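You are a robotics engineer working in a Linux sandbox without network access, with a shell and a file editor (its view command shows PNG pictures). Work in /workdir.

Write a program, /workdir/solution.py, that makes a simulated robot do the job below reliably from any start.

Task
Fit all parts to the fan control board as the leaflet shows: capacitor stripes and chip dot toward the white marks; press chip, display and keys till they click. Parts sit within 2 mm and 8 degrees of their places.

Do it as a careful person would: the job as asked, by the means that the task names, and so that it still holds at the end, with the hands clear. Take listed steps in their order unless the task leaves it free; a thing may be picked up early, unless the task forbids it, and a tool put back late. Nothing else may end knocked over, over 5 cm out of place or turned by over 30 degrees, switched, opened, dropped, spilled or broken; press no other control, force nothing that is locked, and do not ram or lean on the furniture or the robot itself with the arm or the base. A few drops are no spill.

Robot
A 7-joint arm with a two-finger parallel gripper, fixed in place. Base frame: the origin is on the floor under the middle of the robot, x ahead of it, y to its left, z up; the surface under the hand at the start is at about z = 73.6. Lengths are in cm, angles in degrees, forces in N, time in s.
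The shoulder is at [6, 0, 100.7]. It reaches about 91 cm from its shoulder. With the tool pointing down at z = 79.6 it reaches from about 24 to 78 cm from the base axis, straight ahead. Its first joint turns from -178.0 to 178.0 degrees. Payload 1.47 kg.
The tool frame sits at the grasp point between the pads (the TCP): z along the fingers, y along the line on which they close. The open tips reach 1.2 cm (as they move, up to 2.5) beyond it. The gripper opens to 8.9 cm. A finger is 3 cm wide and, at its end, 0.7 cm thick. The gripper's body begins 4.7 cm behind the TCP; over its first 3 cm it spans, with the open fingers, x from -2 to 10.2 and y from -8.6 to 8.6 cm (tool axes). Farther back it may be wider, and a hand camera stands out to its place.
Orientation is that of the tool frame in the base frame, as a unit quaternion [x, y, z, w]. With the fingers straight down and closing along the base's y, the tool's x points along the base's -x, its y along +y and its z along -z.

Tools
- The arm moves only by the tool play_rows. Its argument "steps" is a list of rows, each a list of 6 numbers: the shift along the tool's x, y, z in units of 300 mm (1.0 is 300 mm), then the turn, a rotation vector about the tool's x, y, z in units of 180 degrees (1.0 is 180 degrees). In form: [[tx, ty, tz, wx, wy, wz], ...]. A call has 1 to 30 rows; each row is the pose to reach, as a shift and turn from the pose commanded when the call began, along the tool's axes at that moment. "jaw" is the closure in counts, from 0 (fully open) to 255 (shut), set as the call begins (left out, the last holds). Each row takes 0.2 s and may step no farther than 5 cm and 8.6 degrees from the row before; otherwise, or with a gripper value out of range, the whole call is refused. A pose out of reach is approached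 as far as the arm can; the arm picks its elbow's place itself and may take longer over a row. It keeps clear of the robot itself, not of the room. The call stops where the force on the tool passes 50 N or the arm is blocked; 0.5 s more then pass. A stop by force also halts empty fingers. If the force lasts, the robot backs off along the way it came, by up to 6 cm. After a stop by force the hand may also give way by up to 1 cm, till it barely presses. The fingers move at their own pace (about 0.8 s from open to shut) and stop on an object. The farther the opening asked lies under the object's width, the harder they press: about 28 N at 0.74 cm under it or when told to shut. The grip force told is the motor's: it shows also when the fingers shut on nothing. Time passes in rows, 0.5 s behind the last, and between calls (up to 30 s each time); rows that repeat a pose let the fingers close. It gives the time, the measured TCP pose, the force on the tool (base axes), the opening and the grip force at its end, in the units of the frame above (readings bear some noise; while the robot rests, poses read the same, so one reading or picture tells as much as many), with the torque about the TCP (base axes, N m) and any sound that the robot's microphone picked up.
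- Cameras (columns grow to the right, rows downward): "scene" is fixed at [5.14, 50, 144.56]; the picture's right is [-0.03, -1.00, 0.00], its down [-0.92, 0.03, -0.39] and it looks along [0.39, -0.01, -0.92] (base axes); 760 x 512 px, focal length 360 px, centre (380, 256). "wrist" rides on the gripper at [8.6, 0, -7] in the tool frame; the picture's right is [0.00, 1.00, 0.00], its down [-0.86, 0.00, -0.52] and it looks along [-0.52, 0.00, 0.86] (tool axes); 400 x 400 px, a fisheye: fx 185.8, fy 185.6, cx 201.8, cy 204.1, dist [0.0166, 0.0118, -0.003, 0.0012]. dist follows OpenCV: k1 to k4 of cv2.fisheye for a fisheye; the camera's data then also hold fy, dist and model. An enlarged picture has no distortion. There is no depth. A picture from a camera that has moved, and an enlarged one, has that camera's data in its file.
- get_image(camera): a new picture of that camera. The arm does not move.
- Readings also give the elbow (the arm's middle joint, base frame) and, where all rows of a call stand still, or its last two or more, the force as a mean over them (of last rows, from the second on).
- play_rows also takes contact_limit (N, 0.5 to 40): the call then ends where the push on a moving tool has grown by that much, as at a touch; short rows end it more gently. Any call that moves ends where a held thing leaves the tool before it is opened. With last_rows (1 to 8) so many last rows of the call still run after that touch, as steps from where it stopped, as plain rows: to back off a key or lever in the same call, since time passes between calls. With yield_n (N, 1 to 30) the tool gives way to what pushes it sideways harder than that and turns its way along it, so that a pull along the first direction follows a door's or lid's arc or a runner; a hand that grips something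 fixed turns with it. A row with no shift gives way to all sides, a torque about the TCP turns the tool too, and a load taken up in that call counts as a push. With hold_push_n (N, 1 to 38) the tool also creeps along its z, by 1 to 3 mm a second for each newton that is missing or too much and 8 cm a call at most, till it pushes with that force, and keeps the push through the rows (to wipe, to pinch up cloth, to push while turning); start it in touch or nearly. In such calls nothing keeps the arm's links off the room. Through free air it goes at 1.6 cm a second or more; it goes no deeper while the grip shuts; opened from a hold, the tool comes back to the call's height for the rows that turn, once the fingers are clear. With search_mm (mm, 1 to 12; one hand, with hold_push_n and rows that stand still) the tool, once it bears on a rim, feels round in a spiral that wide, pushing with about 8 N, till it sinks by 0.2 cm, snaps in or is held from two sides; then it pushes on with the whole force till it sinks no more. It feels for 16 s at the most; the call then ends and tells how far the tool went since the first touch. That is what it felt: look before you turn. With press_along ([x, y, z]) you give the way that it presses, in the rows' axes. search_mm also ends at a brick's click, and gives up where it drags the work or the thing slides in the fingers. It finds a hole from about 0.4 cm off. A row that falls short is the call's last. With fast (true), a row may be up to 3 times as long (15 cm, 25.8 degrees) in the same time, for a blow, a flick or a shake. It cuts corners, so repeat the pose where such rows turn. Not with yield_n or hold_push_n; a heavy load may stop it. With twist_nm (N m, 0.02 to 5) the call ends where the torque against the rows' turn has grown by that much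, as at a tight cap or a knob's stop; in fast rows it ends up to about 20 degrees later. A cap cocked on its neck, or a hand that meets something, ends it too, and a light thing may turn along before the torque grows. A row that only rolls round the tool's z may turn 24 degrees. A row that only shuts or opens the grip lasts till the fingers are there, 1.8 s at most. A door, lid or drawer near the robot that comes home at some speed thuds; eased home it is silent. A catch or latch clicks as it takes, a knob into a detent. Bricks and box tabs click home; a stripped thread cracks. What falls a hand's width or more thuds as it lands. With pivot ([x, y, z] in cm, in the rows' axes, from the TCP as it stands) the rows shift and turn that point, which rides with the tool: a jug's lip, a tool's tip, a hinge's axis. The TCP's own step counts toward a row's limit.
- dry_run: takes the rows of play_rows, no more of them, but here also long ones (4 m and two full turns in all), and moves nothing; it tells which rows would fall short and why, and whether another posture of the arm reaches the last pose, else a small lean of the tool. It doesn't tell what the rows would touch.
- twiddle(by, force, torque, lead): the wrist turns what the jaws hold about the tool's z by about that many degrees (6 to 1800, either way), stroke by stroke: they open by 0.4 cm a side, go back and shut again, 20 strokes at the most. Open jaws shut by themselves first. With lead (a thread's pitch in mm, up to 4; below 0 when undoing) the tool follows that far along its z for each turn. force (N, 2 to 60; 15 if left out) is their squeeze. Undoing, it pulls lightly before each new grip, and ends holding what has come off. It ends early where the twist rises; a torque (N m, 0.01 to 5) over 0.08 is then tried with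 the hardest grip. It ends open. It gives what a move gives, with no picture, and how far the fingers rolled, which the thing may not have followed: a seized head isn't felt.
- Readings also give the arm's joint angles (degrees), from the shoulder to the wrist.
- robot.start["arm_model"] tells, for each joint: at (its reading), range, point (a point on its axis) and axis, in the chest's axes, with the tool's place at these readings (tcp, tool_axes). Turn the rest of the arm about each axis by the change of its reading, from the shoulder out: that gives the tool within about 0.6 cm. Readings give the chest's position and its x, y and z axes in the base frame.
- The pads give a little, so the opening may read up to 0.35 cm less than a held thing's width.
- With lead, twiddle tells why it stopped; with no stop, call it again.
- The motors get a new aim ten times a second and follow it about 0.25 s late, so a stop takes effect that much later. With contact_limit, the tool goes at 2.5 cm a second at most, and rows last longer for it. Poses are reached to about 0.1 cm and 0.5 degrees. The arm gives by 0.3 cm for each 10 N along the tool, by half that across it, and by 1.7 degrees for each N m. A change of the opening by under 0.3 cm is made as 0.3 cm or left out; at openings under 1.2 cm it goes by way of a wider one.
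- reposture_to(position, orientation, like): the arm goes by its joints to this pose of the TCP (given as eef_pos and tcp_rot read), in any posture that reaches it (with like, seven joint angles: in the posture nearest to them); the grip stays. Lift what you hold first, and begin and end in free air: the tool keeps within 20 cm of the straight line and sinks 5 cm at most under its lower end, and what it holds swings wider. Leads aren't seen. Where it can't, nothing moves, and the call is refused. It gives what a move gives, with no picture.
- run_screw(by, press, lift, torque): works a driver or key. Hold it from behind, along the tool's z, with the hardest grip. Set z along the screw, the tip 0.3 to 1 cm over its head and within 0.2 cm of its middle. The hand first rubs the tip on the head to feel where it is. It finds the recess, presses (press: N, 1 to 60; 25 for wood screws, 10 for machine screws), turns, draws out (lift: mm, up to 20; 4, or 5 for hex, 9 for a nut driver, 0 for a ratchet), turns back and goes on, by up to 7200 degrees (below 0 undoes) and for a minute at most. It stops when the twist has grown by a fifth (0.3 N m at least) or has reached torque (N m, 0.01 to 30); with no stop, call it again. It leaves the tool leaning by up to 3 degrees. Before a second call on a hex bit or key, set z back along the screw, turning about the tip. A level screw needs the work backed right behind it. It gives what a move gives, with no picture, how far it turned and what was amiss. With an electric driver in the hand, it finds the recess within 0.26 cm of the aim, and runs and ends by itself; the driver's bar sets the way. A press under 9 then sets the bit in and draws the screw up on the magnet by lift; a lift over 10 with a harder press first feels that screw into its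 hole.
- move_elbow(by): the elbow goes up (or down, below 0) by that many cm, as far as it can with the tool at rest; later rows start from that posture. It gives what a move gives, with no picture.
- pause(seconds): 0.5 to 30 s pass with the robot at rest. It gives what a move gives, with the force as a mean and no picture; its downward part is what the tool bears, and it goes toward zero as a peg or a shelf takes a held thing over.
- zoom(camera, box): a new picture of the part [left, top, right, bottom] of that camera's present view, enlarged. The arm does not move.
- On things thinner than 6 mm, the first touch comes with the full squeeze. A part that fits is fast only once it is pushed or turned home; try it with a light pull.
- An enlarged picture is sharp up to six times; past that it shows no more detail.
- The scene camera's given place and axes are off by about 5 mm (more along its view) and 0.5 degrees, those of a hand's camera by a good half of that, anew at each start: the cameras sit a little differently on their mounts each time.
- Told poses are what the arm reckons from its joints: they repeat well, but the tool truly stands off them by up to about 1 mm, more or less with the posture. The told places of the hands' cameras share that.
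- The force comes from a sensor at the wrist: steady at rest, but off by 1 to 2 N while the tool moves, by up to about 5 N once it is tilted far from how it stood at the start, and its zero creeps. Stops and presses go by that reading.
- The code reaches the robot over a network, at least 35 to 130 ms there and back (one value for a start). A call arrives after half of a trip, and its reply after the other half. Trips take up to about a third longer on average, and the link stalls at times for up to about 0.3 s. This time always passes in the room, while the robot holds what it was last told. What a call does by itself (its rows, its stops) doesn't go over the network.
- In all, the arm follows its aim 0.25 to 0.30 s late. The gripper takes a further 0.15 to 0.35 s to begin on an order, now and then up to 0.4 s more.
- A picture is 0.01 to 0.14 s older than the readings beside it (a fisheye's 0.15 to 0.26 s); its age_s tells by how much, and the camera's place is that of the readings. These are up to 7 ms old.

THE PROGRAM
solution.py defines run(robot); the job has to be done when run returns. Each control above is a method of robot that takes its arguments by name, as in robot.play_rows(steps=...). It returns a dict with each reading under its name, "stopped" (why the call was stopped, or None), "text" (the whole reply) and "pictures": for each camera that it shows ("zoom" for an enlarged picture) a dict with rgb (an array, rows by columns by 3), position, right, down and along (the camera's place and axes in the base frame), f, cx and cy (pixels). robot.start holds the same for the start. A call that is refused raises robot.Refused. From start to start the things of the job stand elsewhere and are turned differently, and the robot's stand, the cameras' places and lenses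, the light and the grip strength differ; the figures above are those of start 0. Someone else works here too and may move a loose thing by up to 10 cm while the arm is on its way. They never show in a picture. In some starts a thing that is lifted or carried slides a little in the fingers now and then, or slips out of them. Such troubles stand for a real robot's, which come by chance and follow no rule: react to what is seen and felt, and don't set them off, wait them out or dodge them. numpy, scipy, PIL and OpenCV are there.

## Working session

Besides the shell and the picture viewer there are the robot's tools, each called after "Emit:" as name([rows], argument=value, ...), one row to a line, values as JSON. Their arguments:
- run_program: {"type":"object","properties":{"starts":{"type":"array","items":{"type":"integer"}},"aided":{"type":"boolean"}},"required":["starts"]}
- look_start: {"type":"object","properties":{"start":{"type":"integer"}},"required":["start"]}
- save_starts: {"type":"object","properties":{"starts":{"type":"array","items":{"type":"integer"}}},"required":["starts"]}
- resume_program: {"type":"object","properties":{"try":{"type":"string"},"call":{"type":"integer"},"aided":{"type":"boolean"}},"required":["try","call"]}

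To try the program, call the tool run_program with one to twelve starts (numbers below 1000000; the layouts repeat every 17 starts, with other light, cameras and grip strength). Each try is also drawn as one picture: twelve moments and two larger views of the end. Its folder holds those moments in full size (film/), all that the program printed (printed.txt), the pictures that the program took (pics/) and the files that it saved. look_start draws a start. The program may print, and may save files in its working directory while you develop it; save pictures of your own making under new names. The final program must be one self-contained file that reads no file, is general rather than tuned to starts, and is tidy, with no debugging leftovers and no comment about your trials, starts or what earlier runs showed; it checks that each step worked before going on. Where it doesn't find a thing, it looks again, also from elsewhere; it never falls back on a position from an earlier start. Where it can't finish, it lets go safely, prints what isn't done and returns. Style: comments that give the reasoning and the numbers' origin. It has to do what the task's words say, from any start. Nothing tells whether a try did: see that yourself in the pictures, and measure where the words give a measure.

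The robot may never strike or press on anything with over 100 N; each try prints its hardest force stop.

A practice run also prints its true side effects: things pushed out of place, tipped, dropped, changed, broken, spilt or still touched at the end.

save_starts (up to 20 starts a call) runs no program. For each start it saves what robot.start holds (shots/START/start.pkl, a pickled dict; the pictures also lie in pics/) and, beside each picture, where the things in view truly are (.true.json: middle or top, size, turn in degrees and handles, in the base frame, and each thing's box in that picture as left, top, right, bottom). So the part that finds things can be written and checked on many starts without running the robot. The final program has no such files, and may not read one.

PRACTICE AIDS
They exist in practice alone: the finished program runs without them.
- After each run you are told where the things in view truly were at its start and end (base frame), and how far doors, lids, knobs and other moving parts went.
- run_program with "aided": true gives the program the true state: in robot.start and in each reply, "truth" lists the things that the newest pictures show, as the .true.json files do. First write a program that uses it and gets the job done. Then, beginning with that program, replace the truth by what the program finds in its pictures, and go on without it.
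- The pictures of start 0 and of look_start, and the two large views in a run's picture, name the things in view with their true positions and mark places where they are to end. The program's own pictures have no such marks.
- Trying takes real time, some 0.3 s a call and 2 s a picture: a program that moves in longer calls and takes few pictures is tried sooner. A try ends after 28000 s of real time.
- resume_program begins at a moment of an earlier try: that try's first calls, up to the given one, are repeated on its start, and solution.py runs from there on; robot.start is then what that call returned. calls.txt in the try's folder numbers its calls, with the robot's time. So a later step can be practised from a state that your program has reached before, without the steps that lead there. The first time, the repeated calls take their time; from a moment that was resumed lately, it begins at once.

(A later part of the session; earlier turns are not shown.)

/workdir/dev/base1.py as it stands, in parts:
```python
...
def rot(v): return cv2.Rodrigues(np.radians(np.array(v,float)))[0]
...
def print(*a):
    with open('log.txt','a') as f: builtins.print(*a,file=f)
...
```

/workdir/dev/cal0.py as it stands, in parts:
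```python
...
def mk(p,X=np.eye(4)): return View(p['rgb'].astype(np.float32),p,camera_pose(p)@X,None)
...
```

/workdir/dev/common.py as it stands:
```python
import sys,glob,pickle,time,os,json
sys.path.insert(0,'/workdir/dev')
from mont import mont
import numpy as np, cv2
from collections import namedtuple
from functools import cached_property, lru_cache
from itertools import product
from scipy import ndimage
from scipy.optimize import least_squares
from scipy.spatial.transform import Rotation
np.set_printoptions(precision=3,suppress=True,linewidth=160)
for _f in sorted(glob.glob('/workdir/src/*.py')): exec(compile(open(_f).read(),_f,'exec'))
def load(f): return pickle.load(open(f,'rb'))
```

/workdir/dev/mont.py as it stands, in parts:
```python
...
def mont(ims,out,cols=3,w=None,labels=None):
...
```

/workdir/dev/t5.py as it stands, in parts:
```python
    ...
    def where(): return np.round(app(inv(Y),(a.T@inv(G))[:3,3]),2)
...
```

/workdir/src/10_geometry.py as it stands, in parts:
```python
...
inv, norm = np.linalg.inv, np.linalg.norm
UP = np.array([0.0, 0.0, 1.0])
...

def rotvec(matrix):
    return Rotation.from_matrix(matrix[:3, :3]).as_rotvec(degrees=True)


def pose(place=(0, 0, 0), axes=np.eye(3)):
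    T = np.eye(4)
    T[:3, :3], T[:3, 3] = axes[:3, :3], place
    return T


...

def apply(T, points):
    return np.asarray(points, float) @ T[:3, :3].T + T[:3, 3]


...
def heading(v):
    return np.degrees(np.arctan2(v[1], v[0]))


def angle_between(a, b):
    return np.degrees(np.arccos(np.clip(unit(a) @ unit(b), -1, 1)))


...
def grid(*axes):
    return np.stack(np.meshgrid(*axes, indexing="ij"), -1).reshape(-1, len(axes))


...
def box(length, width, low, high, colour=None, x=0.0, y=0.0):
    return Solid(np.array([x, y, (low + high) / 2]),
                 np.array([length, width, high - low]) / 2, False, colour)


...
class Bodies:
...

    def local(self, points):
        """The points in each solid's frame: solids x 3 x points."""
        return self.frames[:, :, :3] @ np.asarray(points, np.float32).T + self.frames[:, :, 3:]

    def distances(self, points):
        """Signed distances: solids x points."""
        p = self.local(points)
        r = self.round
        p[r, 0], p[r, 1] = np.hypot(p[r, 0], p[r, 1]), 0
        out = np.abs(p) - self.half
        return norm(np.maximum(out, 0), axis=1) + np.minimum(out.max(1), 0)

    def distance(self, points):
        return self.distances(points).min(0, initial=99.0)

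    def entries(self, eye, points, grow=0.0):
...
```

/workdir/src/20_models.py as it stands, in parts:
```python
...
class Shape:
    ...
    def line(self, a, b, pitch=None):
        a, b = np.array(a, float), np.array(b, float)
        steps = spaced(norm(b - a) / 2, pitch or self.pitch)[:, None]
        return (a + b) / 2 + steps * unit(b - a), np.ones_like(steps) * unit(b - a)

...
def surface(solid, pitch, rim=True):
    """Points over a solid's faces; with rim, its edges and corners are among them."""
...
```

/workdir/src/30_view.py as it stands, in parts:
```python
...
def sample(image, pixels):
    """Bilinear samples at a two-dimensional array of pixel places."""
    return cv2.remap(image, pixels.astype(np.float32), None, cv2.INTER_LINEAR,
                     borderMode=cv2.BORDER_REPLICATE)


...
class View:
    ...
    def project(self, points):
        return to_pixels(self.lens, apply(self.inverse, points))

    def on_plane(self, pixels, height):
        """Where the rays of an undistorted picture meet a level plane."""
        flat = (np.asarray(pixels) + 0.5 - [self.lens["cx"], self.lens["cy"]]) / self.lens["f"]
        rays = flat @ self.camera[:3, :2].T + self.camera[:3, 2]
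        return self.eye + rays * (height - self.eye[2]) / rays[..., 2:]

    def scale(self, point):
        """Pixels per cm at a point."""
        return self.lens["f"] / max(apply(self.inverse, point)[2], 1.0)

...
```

View /workdir/v/a.png

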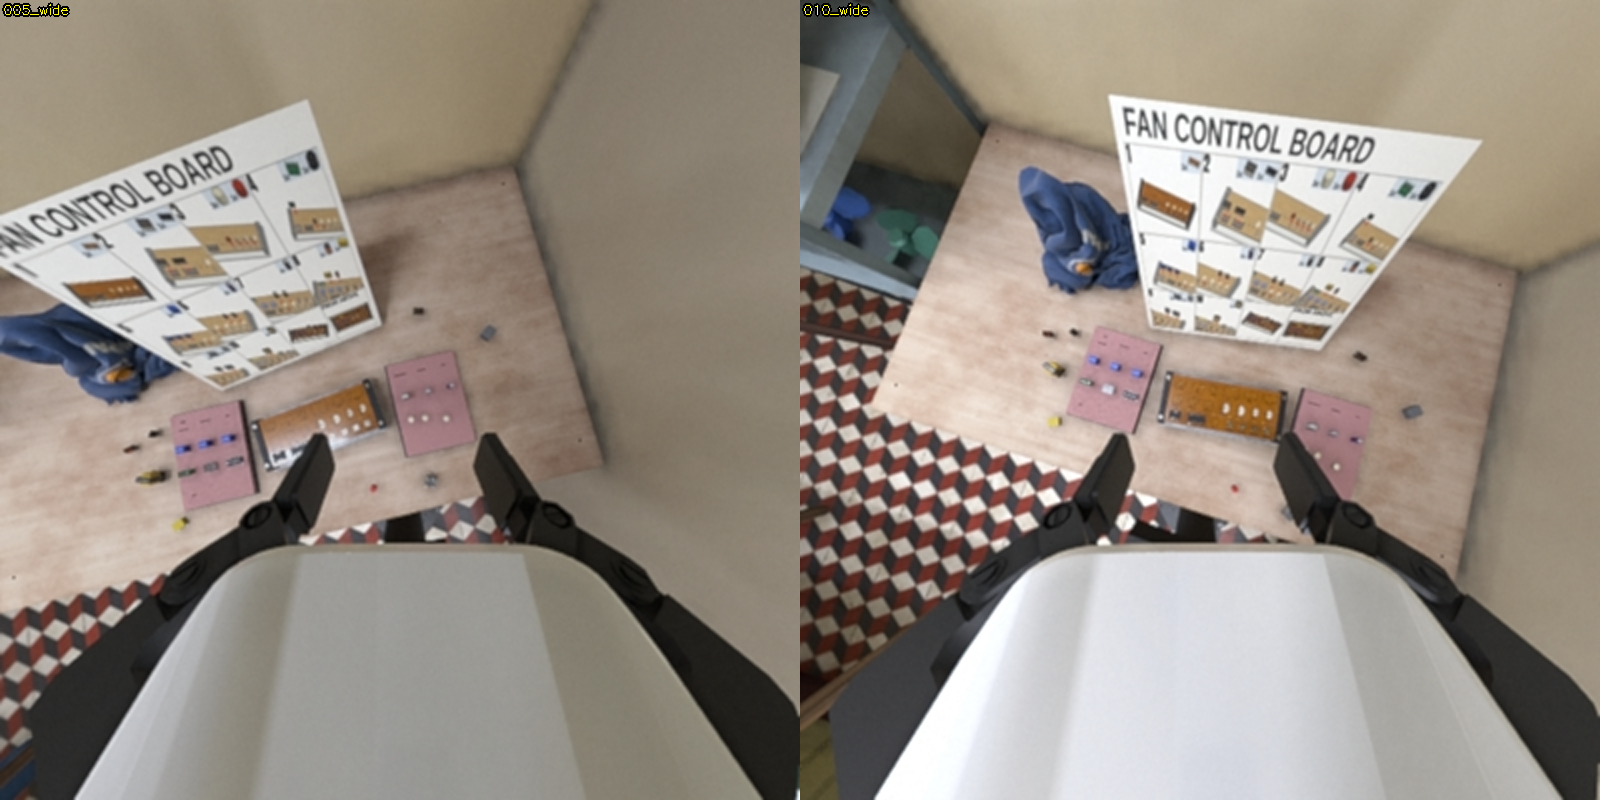

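```bash
cd /workdir; cat > /tmp/p.py <<'E'
import sys; sys.path.insert(0,'/workdir/dev')
from cal0 import *
a,b=[mk(load(f'/workdir/runs/012_start2/{k}_wide.pkl')) for k in('005','010')]
print(a.lens['f'],a.lens['cx'],a.lens['cy'],a.eye)
tz=73.4
def corners(x):
    L=pose([x[0],x[1],tz+x[6]],rot(UP*x[2])@rot([90-x[3],0,0])); return L,apply(L,[[-x[4]/2,0,0],[x[4]/2,0,0],[x[4]/2,x[5],0],[-x[4]/2,x[5],0]])
A=np.array([[219,391],[382,324],[307,99]])/2-.5; Bp=np.array([[350,328],[521,349],[682,141],[309,95]])/2-.5
r=least_squares(lambda x:np.r_[(a.project(corners(x)[1][:3])-A).ravel(),(b.project(corners(x)[1])-Bp).ravel(),x[6]*3],[66,10,-80,30,42,32,0]); print(r.x,r.fun)
L,c=corners(r.x); ims=[]
print('table',b.on_plane(np.array([[190,120],[720,270],[660,575],[70,403]])/2,tz))
for f in ['010_wide','013_tile','011_tile','006_tile']:
    v=mk(load(f'/workdir/runs/012_start2/{f}.pkl')); g=grid(np.arange(44,-4,-1/12),np.arange(-25,25,1/12),[0])[:,[1,0,2]]
    ims.append(sample(v.rgb,v.project(apply(L,g)).reshape(576,600,2)).astype(np.uint8))
mont(ims,'/workdir/v/a.png',2)
E
python3 /tmp/p.py
```

```text
93.2 199.8 199.8 [ 50.29  -7.8  118.67]
[ 68.03   13.506 -77.234  30.157  42.297  30.173   0.299] [ 0.871 -0.787 -0.27  -0.135  0.54  -1.084 -0.334 -0.004 -0.886  0.555 -0.473  0.507 -0.398  0.168  0.896]
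table [[101.875  94.719  73.4  ]
 [110.69  -49.647  73.4  ]
 [ 33.704 -54.235  73.4  ]
 [ 22.603  90.174  73.4  ]]
```

View /workdir/v/a.png

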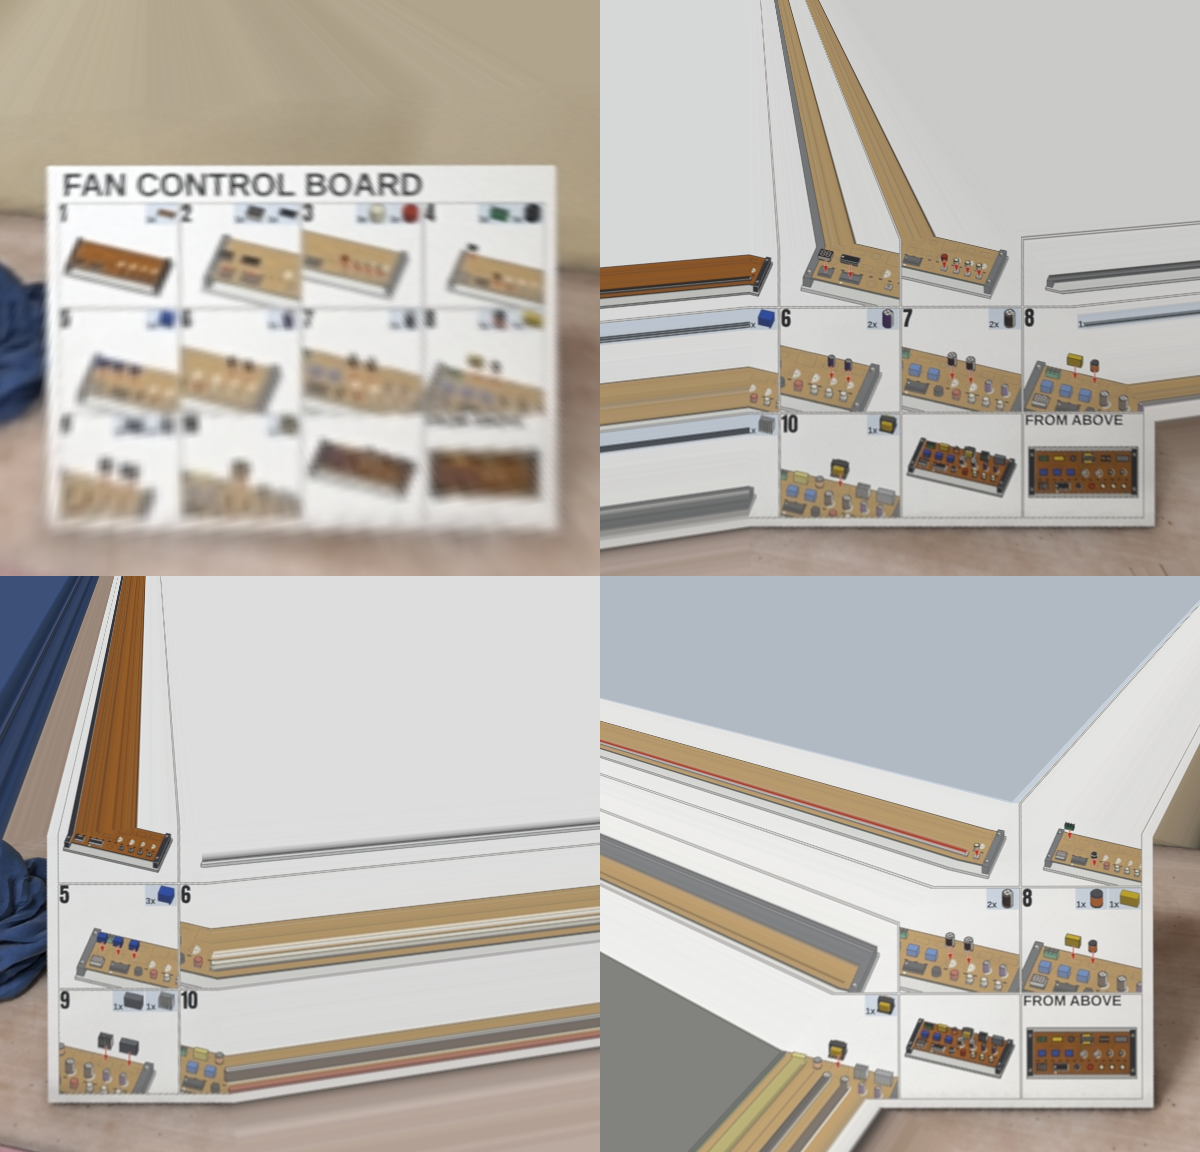

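```bash
cd /workdir
python3 - <<'E'
import re
p='src/10_geometry.py'; s=open(p).read()
s=s.replace('''def rotvec(matrix):''','''def turns(axis, angles):
    """Rotation matrices about the x, y or z axis (0, 1, 2), one for each angle."""
    a = np.radians(angles)
    i, j = (axis + 1) % 3, (axis + 2) % 3
    R = np.zeros(np.shape(a) + (3, 3))
    R[..., axis, axis] = 1
    R[..., i, i] = R[..., j, j] = np.cos(a)
    R[..., j, i], R[..., i, j] = np.sin(a), -np.sin(a)
    return R


def wrap(angle):
    return (angle + 180) % 360 - 180


def rotvec(matrix):''')
s=s.replace('''def apply(T, points):''','''def raised(T, height):
    return pose(UP * height) @ T


def apply(T, points):''')
s=s.replace('''    def local(self, points):
        """The points in each solid's frame: solids x 3 x points."""
        return self.frames[:, :, :3] @ np.asarray(points, np.float32).T + self.frames[:, :, 3:]

    def distances(self, points):
        """Signed distances: solids x points."""
        p = self.local(points)
        r = self.round
        p[r, 0], p[r, 1] = np.hypot(p[r, 0], p[r, 1]), 0
        out = np.abs(p) - self.half
        return norm(np.maximum(out, 0), axis=1) + np.minimum(out.max(1), 0)

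    def distance(self, points):
        return self.distances(points).min(0, initial=99.0)
''','''    def local(self, points, some=slice(None)):
        """The points in each solid's frame: solids x 3 x points."""
        frames = self.frames[some]
        return frames[:, :, :3] @ np.asarray(points, np.float32).T + frames[:, :, 3:]

    def distances(self, points, some=slice(None)):
        """Signed distances: solids x points."""
        p, r = self.local(points, some), self.round[some]
        p[r, 0], p[r, 1] = np.hypot(p[r, 0], p[r, 1]), 0
        out = np.abs(p) - self.half[some]
        return np.sqrt((np.maximum(out, 0) ** 2).sum(1)) + np.minimum(out.max(1), 0)

    def distance(self, points, most=3.0):
        """Each point's distance from the nearest solid, as far as it matters."""
        flat = np.reshape(points, (-1, 3))
        middle = flat.mean(0)
        near = self.distances([middle])[:, 0] < norm(flat - middle, axis=1).max() + most
        return self.distances(flat, near).min(0, initial=most).reshape(np.shape(points)[:-1])
''')
open(p,'w').write(s)
E
cat > src/25_hand.py <<'E'


# ---------------------------------------------------------------------------
# The robot's own body
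# ---------------------------------------------------------------------------

# From the robot's arm model, with all joints at zero.
SHOULDER = np.array([6.0, 0.0, 100.7])
UPPER_ARM, FOREARM, WRIST = np.array([[5.25, 0, 29.3], [-7.75, 0, 34.25], [-7.6, 0, 24.65]])
LOWEST, HIGHEST = np.array([[-175, -116, -175, -3, -175, -95, -175],
                            [175, 118, 175, 181, 175, 178, 175]])
# The wrist camera in the tool frame, as its pictures tell it.
MOUNT = pose([8.61, -0.02, -7.02], rot([0, -31.13, 0]) @ rot(UP * 90))
FULL_WIDTH = 8.87
FINGER_WIDTH, FINGER_END = 3.0, 0.7
PAD_SETBACK = 0.1  # the rubber ends this far short of the tip


def tip_reach(width):
    """How far the tips stand past the TCP; measured by touching the table."""
    return np.interp(width, [0, 1.2, 2.4, 3.4, 4.4, FULL_WIDTH], [2.44, 2.52, 2.54, 2.5, 2.41, 1.2])


def hand_solids(width):
    """Finger ends, the rest of the gripper and the camera; measured in side views."""
    tip = tip_reach(width)
    knuckle = np.interp(width, [0, 3, FULL_WIDTH], [5.8, 6.4, 8.6]) - width / 2

    def both(thickness, low, high, length=FINGER_WIDTH):
        return [box(length, thickness, low, high, y=s * (width + thickness) / 2) for s in (-1, 1)]

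    ends = both(FINGER_END, tip - 1.7, tip) + both(1.15, tip - 3.6, tip - 1.7)
    gripper = (both(2.4, tip - 5.2, tip - 3.6) + both(3.6, tip - 7, tip - 5.2)
               + both(knuckle, -9, tip - 7, 3.6)
               + [box(4, 9.6, -8, -4.7), box(7.4, 9.6, -15, -8), box(3, 3.3, -12.7, -8.7, x=-4)])
    camera = [box(2.6, 2.6, -9.4, -6.4, x=9.1), box(6, 1.6, -14, -8.6, x=6.5)]
    return ends, gripper, camera


@lru_cache(maxsize=None)
def hand_points(width):
    """Points over the finger ends and over all else, finely enough to catch a part's corner."""
    ends, gripper, camera = hand_solids(width)
    return (np.vstack([surface(s, p) for s, p in zip(ends, (0.35, 0.35, 0.6, 0.6))]),
            np.vstack([surface(s, 1.5) for s in gripper + camera]))


def forward(joints):
    """The tool's pose, and centres and radii of balls that enclose the arm's links."""
    q = joints
    upper = turns(2, q[0]) @ turns(1, q[1]) @ turns(2, q[2])
    fore = upper @ turns(1, q[3])
    last = fore @ turns(2, q[4]) @ turns(1, q[5])
    elbow = SHOULDER + upper @ UPPER_ARM
    wrist = elbow + fore @ FOREARM
    tool = pose(wrist + last @ WRIST, last @ turns(2, q[6] + 180))
    balls = np.vstack([elbow, wrist - np.outer([0, 7, 14, 21, 28], fore[:, 2]),
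                       apply(tool, np.outer([-17, -21, -25], UP))])
    return tool, balls, np.array([7, 6.5, 5.5, 5.5, 5.5, 5.5, 5.5, 4.8, 4.8])


def postures(tool, rolls):
    """The arm's postures for a tool pose, two for each angle of the last joint, and their strain.

    The last joint's angle places the wrist, its distance from the shoulder gives the
    elbow's angle, and the other joints follow in closed form.
    """
    def pitch(v):
        return np.degrees(np.arctan2(v[..., 0], v[..., 2]))

    q7 = np.repeat(rolls, 2)
    last = tool[:3, :3] @ turns(2, -q7 - 180)
    back = (SHOULDER - tool[:3, 3]) @ last + WRIST
    a, b = norm(UPPER_ARM), norm(FOREARM)
    bend = np.degrees(np.arccos(np.clip(((back ** 2).sum(1) - a * a - b * b) / (2 * a * b), -1, 1)))
    q4 = bend + pitch(UPPER_ARM) - pitch(FOREARM)
    plain = -FOREARM - UPPER_ARM @ turns(1, q4)
    sine = -back[:, 1] / plain[:, 0]
    q5 = np.degrees(np.arcsin(np.clip(sine, -1, 1)))
    q5[1::2] = 180 - q5[1::2]
    plain[:, 0] *= np.cos(np.radians(q5))
    q6 = pitch(plain) - pitch(back)
    upper = last @ turns(1, -q6) @ turns(2, -q5) @ turns(1, -q4)
    sign = -np.sign(upper[:, 2, 0])
    q = wrap(np.c_[heading(upper[:, :, 2].T * sign), sign * angle_between(upper[:, :, 2], UP),
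                   heading([-upper[:, 2, 0] * sign, upper[:, 2, 1] * sign]), q4, q5, q6, q7])
    room = np.minimum(q - LOWEST, HIGHEST - q).min(1)
    # Least strain: the elbow straight above, the wrist not flipped, no joint near its stop.
    strain = (2 * np.abs(upper[:, 2, 1]) + np.abs(q[:, 2]) / 200 + (q[:, 4] / 170) ** 4
              + np.exp(-room / 8) + np.exp(-bend / 12))
    able = (np.abs(sine) < 1) & (bend > 12) & (room > 3) & (upper[:, 2, 2] > -0.2)
    return q, np.where(able & (np.abs(upper[:, 2, 1]) < 0.6), strain, np.inf)


def best_posture(tool, fine=False):
    q, strain = postures(tool, np.arange(-171.0, 172, 2))
    if fine:
        q, strain = postures(tool, q[strain.argmin(), 6] + np.linspace(-2, 2, 81))
    return q[strain.argmin()], strain.min()


def body_gap(bodies, tool, width, joints):
    """The least distance of the gripper (less its finger ends), camera and arm from the bodies."""
    _, balls, radii = forward(joints)
    return min(bodies.distance(apply(tool, hand_points(round(width, 1))[1])).min(),
               (bodies.distance(balls, 10.0) - radii).min() + 0.5)


def finger_gap(bodies, tool, width):
    return bodies.distance(apply(tool, hand_points(round(width, 1))[0])).min()
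E
cat > /tmp/p.py <<'E'
import sys; sys.path.insert(0,'/workdir/dev')
from cal0 import *
for f in sorted(glob.glob('/workdir/runs/010_start9/0*.pkl'))[::5]:
    p=load(f); T=forward(np.array(p['q']))[0]; t=time.time(); q,s=best_posture(p['T'],True); t=time.time()-t
    print(p['q'],(T-p['T'])[:3,3].round(2),norm(rotvec(inv(T)@p['T'])).round(1),q.round(0),round(s,2),np.abs(forward(q)[0]-p['T']).max().round(4),round(t*1e3,1))
ims=[]
for f in sorted(glob.glob('/workdir/runs/005_start9/*hand.pkl'))+['/workdir/runs/007_start9/%s.pkl'%k for k in('002_leaf','006_finger','008_finger','010_finger')]:
    p=load(f); v=mk(p); k=2 if p['rgb'].shape[1]==400 else 1; im=cv2.resize(p['rgb'],None,fx=k,fy=k); im=(255*(im/255)**.6).astype(np.uint8)
    e,g,c=hand_solids(p['width'])
    for s in e+g+(c if k==1 else []):
        C=grid((-1,1),(-1,1),(-1,1)); P=apply(p['T'],s.centre+C*s.half)
        if apply(v.inverse,P)[:,2].min()<.3: continue
        u=(v.project(P)*k).astype(int)
        for i in range(8):
            for j in range(i):
                if np.abs(C[i]-C[j]).sum()==2: cv2.line(im,u[i].tolist(),u[j].tolist(),(0,255,0),1)
    if k==1:
        _,b,r=forward(np.array(p['q']))
        for bb,rr in zip(b,r):
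            if apply(v.inverse,bb)[2]>5: cv2.circle(im,v.project(bb).astype(int).tolist(),int(rr*v.scale(bb)),(255,0,0),1)
    ims.append(im[:512,:760] if k==1 else im[100:612,20:780])
mont(ims,'/workdir/v/a.png',3,620)
E
python3 /tmp/p.py
```

```text
[73.5, 26.4, -21.4, 119.6, 15.8, 36.5, -35.5] [0.02 0.05 0.07] 0.1 [ 52.  25.   0. 120.  -0.  35. -24.] 0.0 0.0 1.0
[90.7, 21.0, -18.3, 120.7, -45.6, 78.9, 142.3] [-0.   -0.01 -0.01] 0.0 [ 74.  20.   0. 120. -50.  83. 145.] 0.03 0.0 0.8
[45.4, -3.9, -29.0, 155.3, -3.5, 28.2, 28.8] [0.01 0.06 0.06] 0.1 [ 17.  -3.   0. 155.   1.  28.  26.] 0.04 0.0 0.8
[68.6, 6.6, -22.9, 138.6, 4.7, 35.5, 86.9] [ 0.02 -0.01  0.02] 0.1 [ 46.   6.  -0. 139.   0.  35.  90.] 0.01 0.0 0.7
[57.8, 11.0, -11.9, 139.0, 4.4, 30.4, -2.7] [-0.06  0.01 -0.01] 0.1 [ 45.  11.   0. 139.   0.  30.   0.] 0.01 0.0 0.7
[1.3, 9.1, -58.3, 130.7, 11.0, 45.0, -18.9] [-0.    0.07 -0.01] 0.1 [-56.   5.  -0. 131.   0.  44. -11.] 0.0 0.0 0.7
[46.7, 17.4, 13.4, 130.8, -44.4, 50.4, -40.7] [-0.01  0.04  0.05] 0.1 [ 60.  17.  -0. 131. -40.  48. -44.] 0.01 0.0 0.7
[16.8, -9.5, -7.7, 150.9, -2.3, 38.4, 20.7] [ 0.06 -0.01  0.06] 0.1 [  9.  -9.  -0. 151.  -0.  38.  19.] 0.02 0.0 0.7
[54.7, 35.8, 19.4, 117.1, -60.4, 83.1, 158.5] [ 0.02 -0.01  0.03] 0.1 [ 72.  34.   0. 118. -53.  75. 154.] 0.08 0.0 0.7
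[20.3, -3.1, 25.1, 134.9, 1.6, 47.9, -0.7] [-0.03  0.02 -0.02] 0.1 [ 45.  -3.   0. 135.  -0.  48.   1.] 0.01 0.0 0.7
```

View /workdir/v/a.png

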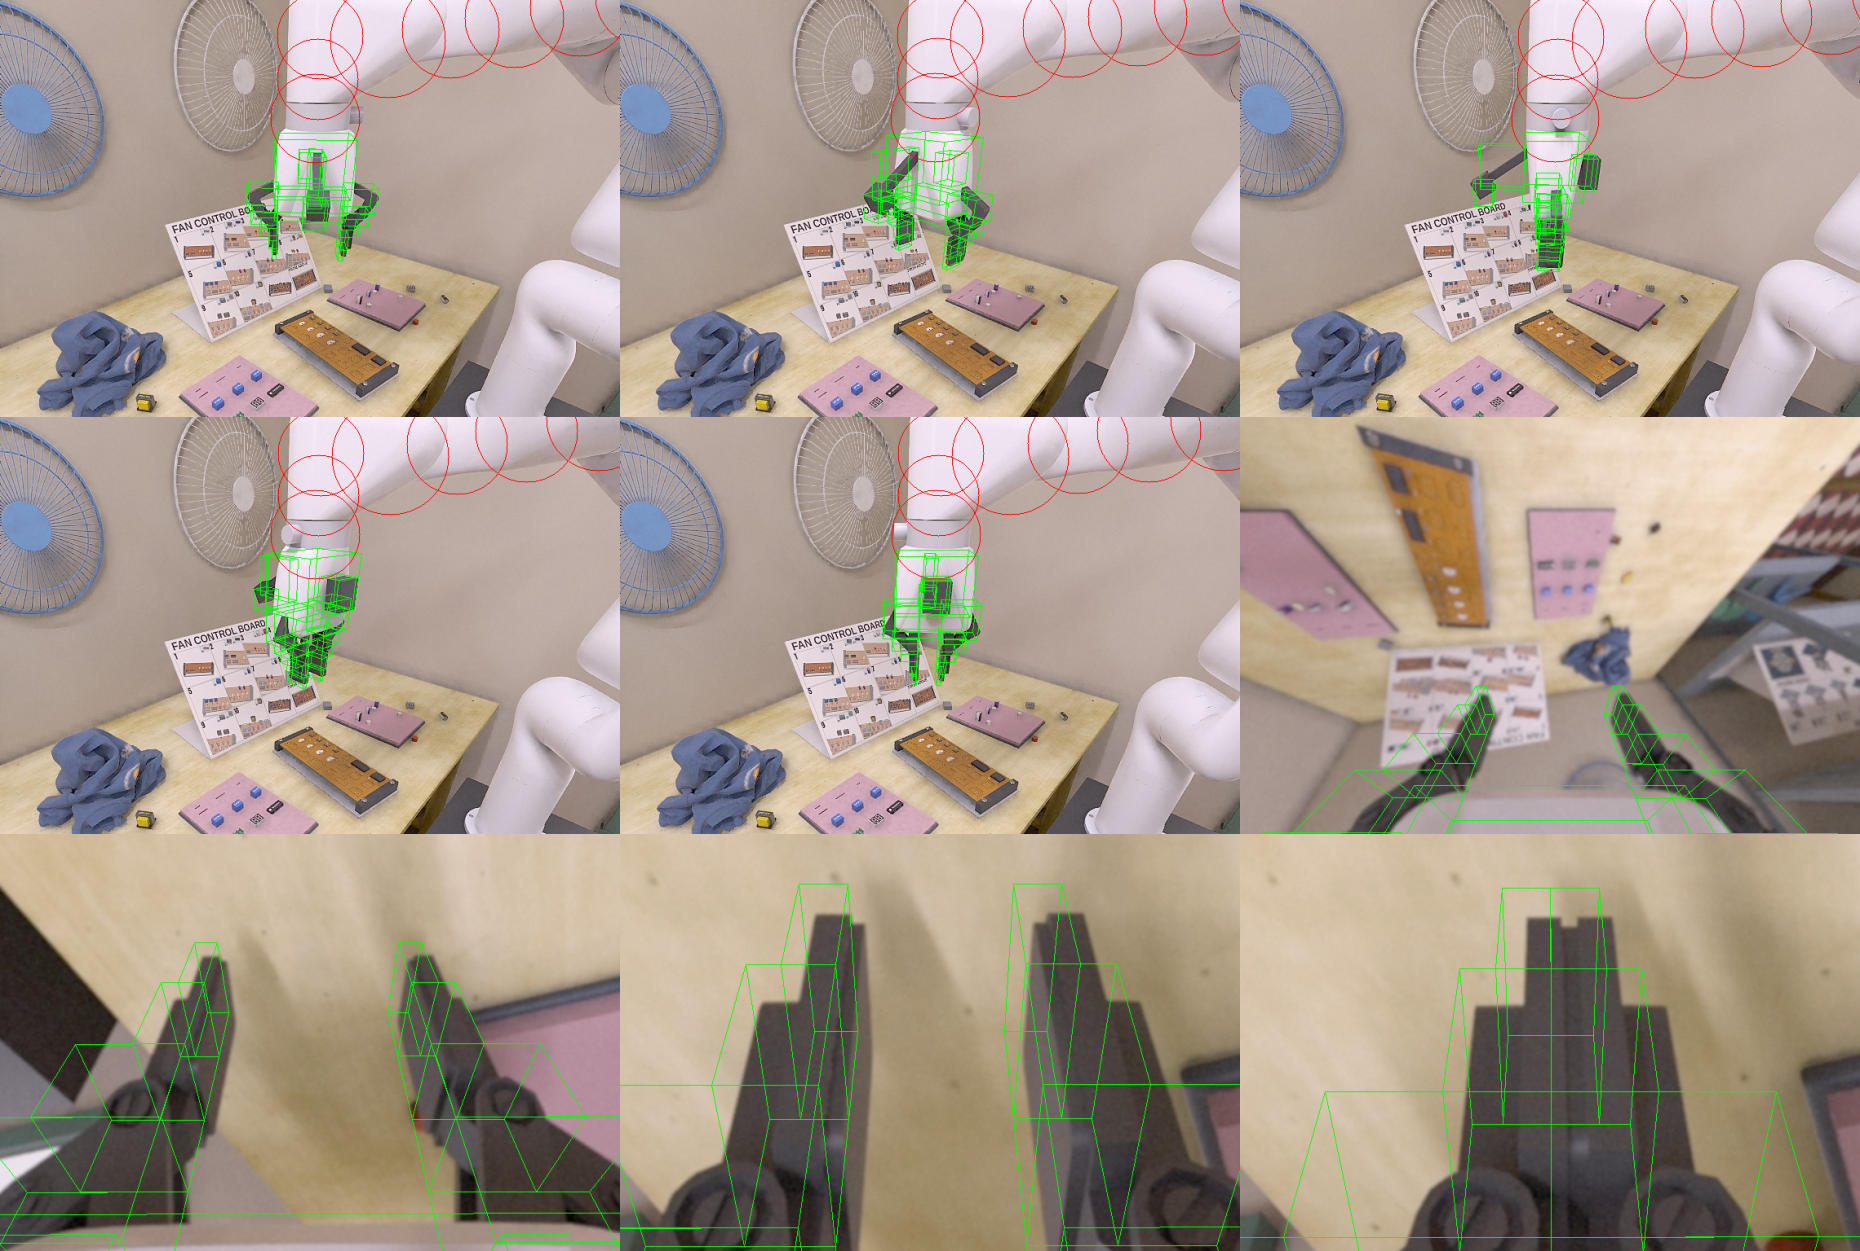

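```bash
cd /workdir && ls && ls src dev && cat src/10_geometry.py
```

```text
dev
pics
runs
shots
solution.py
src
start0
summ.py
v
dev:
ba.py
base0.py
base1.py
base2.py
cal0.py
cal14.pk
cal9.pk
cal9b.pk
common.py
dims.py
dims2.py
lg
mont.py
poses.pk
t1.py
t2.py
t3.py
t3b.py
t4.py
t5.py
t6.py
t7.py
t8.py

src:
10_geometry.py
20_models.py
25_hand.py
30_view.py
40_fit.py


# ---------------------------------------------------------------------------
# Geometry. Lengths are cm, angles degrees, poses 4 x 4 matrices.
# ---------------------------------------------------------------------------

inv, norm = np.linalg.inv, np.linalg.norm
UP = np.array([0.0, 0.0, 1.0])


def rot(vector):
    return cv2.Rodrigues(np.radians(np.array(vector, float)))[0]


def turns(axis, angles):
    """Rotation matrices about the x, y or z axis (0, 1, 2), one for each angle."""
    a = np.radians(angles)
    i, j = (axis + 1) % 3, (axis + 2) % 3
    R = np.zeros(np.shape(a) + (3, 3))
    R[..., axis, axis] = 1
    R[..., i, i] = R[..., j, j] = np.cos(a)
    R[..., j, i], R[..., i, j] = np.sin(a), -np.sin(a)
    return R


def wrap(angle):
    return (angle + 180) % 360 - 180


def rotvec(matrix):
    return Rotation.from_matrix(matrix[:3, :3]).as_rotvec(degrees=True)


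def pose(place=(0, 0, 0), axes=np.eye(3)):
    T = np.eye(4)
    T[:3, :3], T[:3, 3] = axes[:3, :3], place
    return T


def spin(angle):
    return pose(axes=rot(UP * angle))


def raised(T, height):
    return pose(UP * height) @ T


def apply(T, points):
    return np.asarray(points, float) @ T[:3, :3].T + T[:3, 3]


def unit(v):
    return v / np.maximum(norm(v, axis=-1, keepdims=True), 1e-9)


def heading(v):
    return np.degrees(np.arctan2(v[1], v[0]))


def angle_between(a, b):
    return np.degrees(np.arccos(np.clip(unit(a) @ unit(b), -1, 1)))


def swing(a, b):
    """The shortest turn, as a rotation vector, that takes direction a to b."""
    return unit(np.cross(a, b)) * angle_between(a, b)


def ring(angles):
    a = np.radians(angles)
    return np.stack([np.cos(a), np.sin(a), np.zeros_like(a)], -1)


def grid(*axes):
    return np.stack(np.meshgrid(*axes, indexing="ij"), -1).reshape(-1, len(axes))


def spaced(half, pitch):
    """Middles of equal cells, about one pitch long, that fill -half..half."""
    n = max(1, round(2 * half / pitch))
    return ((np.arange(n) + 0.5) / n * 2 - 1) * half


Solid = namedtuple("Solid", "centre half round colour")


def box(length, width, low, high, colour=None, x=0.0, y=0.0):
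    return Solid(np.array([x, y, (low + high) / 2]),
                 np.array([length, width, high - low]) / 2, False, colour)


def drum(diameter, low, high, colour=None, x=0.0, y=0.0):
    return box(diameter, diameter, low, high, colour, x, y)._replace(round=True)


class Bodies:
    """Placed boxes and drums, for clearances and for lines of sight."""

    def __init__(self, placed):
        """placed: pairs of a pose and the solids that ride on it."""
        rows = [(inv(T @ pose(s.centre)), s) for T, solids in placed for s in solids]
        self.count = len(rows)
        self.frames = np.array([T[:3] for T, _ in rows], np.float32).reshape(-1, 3, 4)
        self.half = np.array([s.half for _, s in rows], np.float32).reshape(-1, 3, 1)
        self.round = np.array([s.round for _, s in rows], bool)

    def local(self, points, some=slice(None)):
        """The points in each solid's frame: solids x 3 x points."""
        frames = self.frames[some]
        return frames[:, :, :3] @ np.asarray(points, np.float32).T + frames[:, :, 3:]

    def distances(self, points, some=slice(None)):
        """Signed distances: solids x points."""
        p, r = self.local(points, some), self.round[some]
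        p[r, 0], p[r, 1] = np.hypot(p[r, 0], p[r, 1]), 0
        out = np.abs(p) - self.half[some]
        return np.sqrt((np.maximum(out, 0) ** 2).sum(1)) + np.minimum(out.max(1), 0)

    def distance(self, points, most=3.0):
        """Each point's distance from the nearest solid, as far as it matters."""
        flat = np.reshape(points, (-1, 3))
        middle = flat.mean(0)
        near = self.distances([middle])[:, 0] < norm(flat - middle, axis=1).max() + most
        return self.distances(flat, near).min(0, initial=most).reshape(np.shape(points)[:-1])

    def entries(self, eye, points, grow=0.0):
        """Where the lines from the eye (0) to the points (1) enter each solid."""
        start = self.local([eye])
        way = self.local(points) - start + 1e-7
        half = self.half + grow
        a, b = (-half - start) / way, (half - start) / way
        enter, leave = np.minimum(a, b), np.maximum(a, b)
        r = self.round
        if r.any():
            s, w = start[r, :2], way[r, :2]
            speed = (w * w).sum(1, keepdims=True)
            nearest = -(s * w).sum(1, keepdims=True) / speed
            room = half[r, :1] ** 2 - ((s + nearest * w) ** 2).sum(1, keepdims=True)
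            span = np.sign(room) * np.sqrt(np.abs(room) / speed)
            enter[r, :2], leave[r, :2] = nearest - span, nearest + span
        enter, leave = enter.max(1), leave.min(1)
        return np.where((enter < leave) & (enter > 0), enter, np.inf)

    def hide(self, eye, points, grow=0.0):
        return (self.entries(eye, points, grow) < 1).any(0)
```

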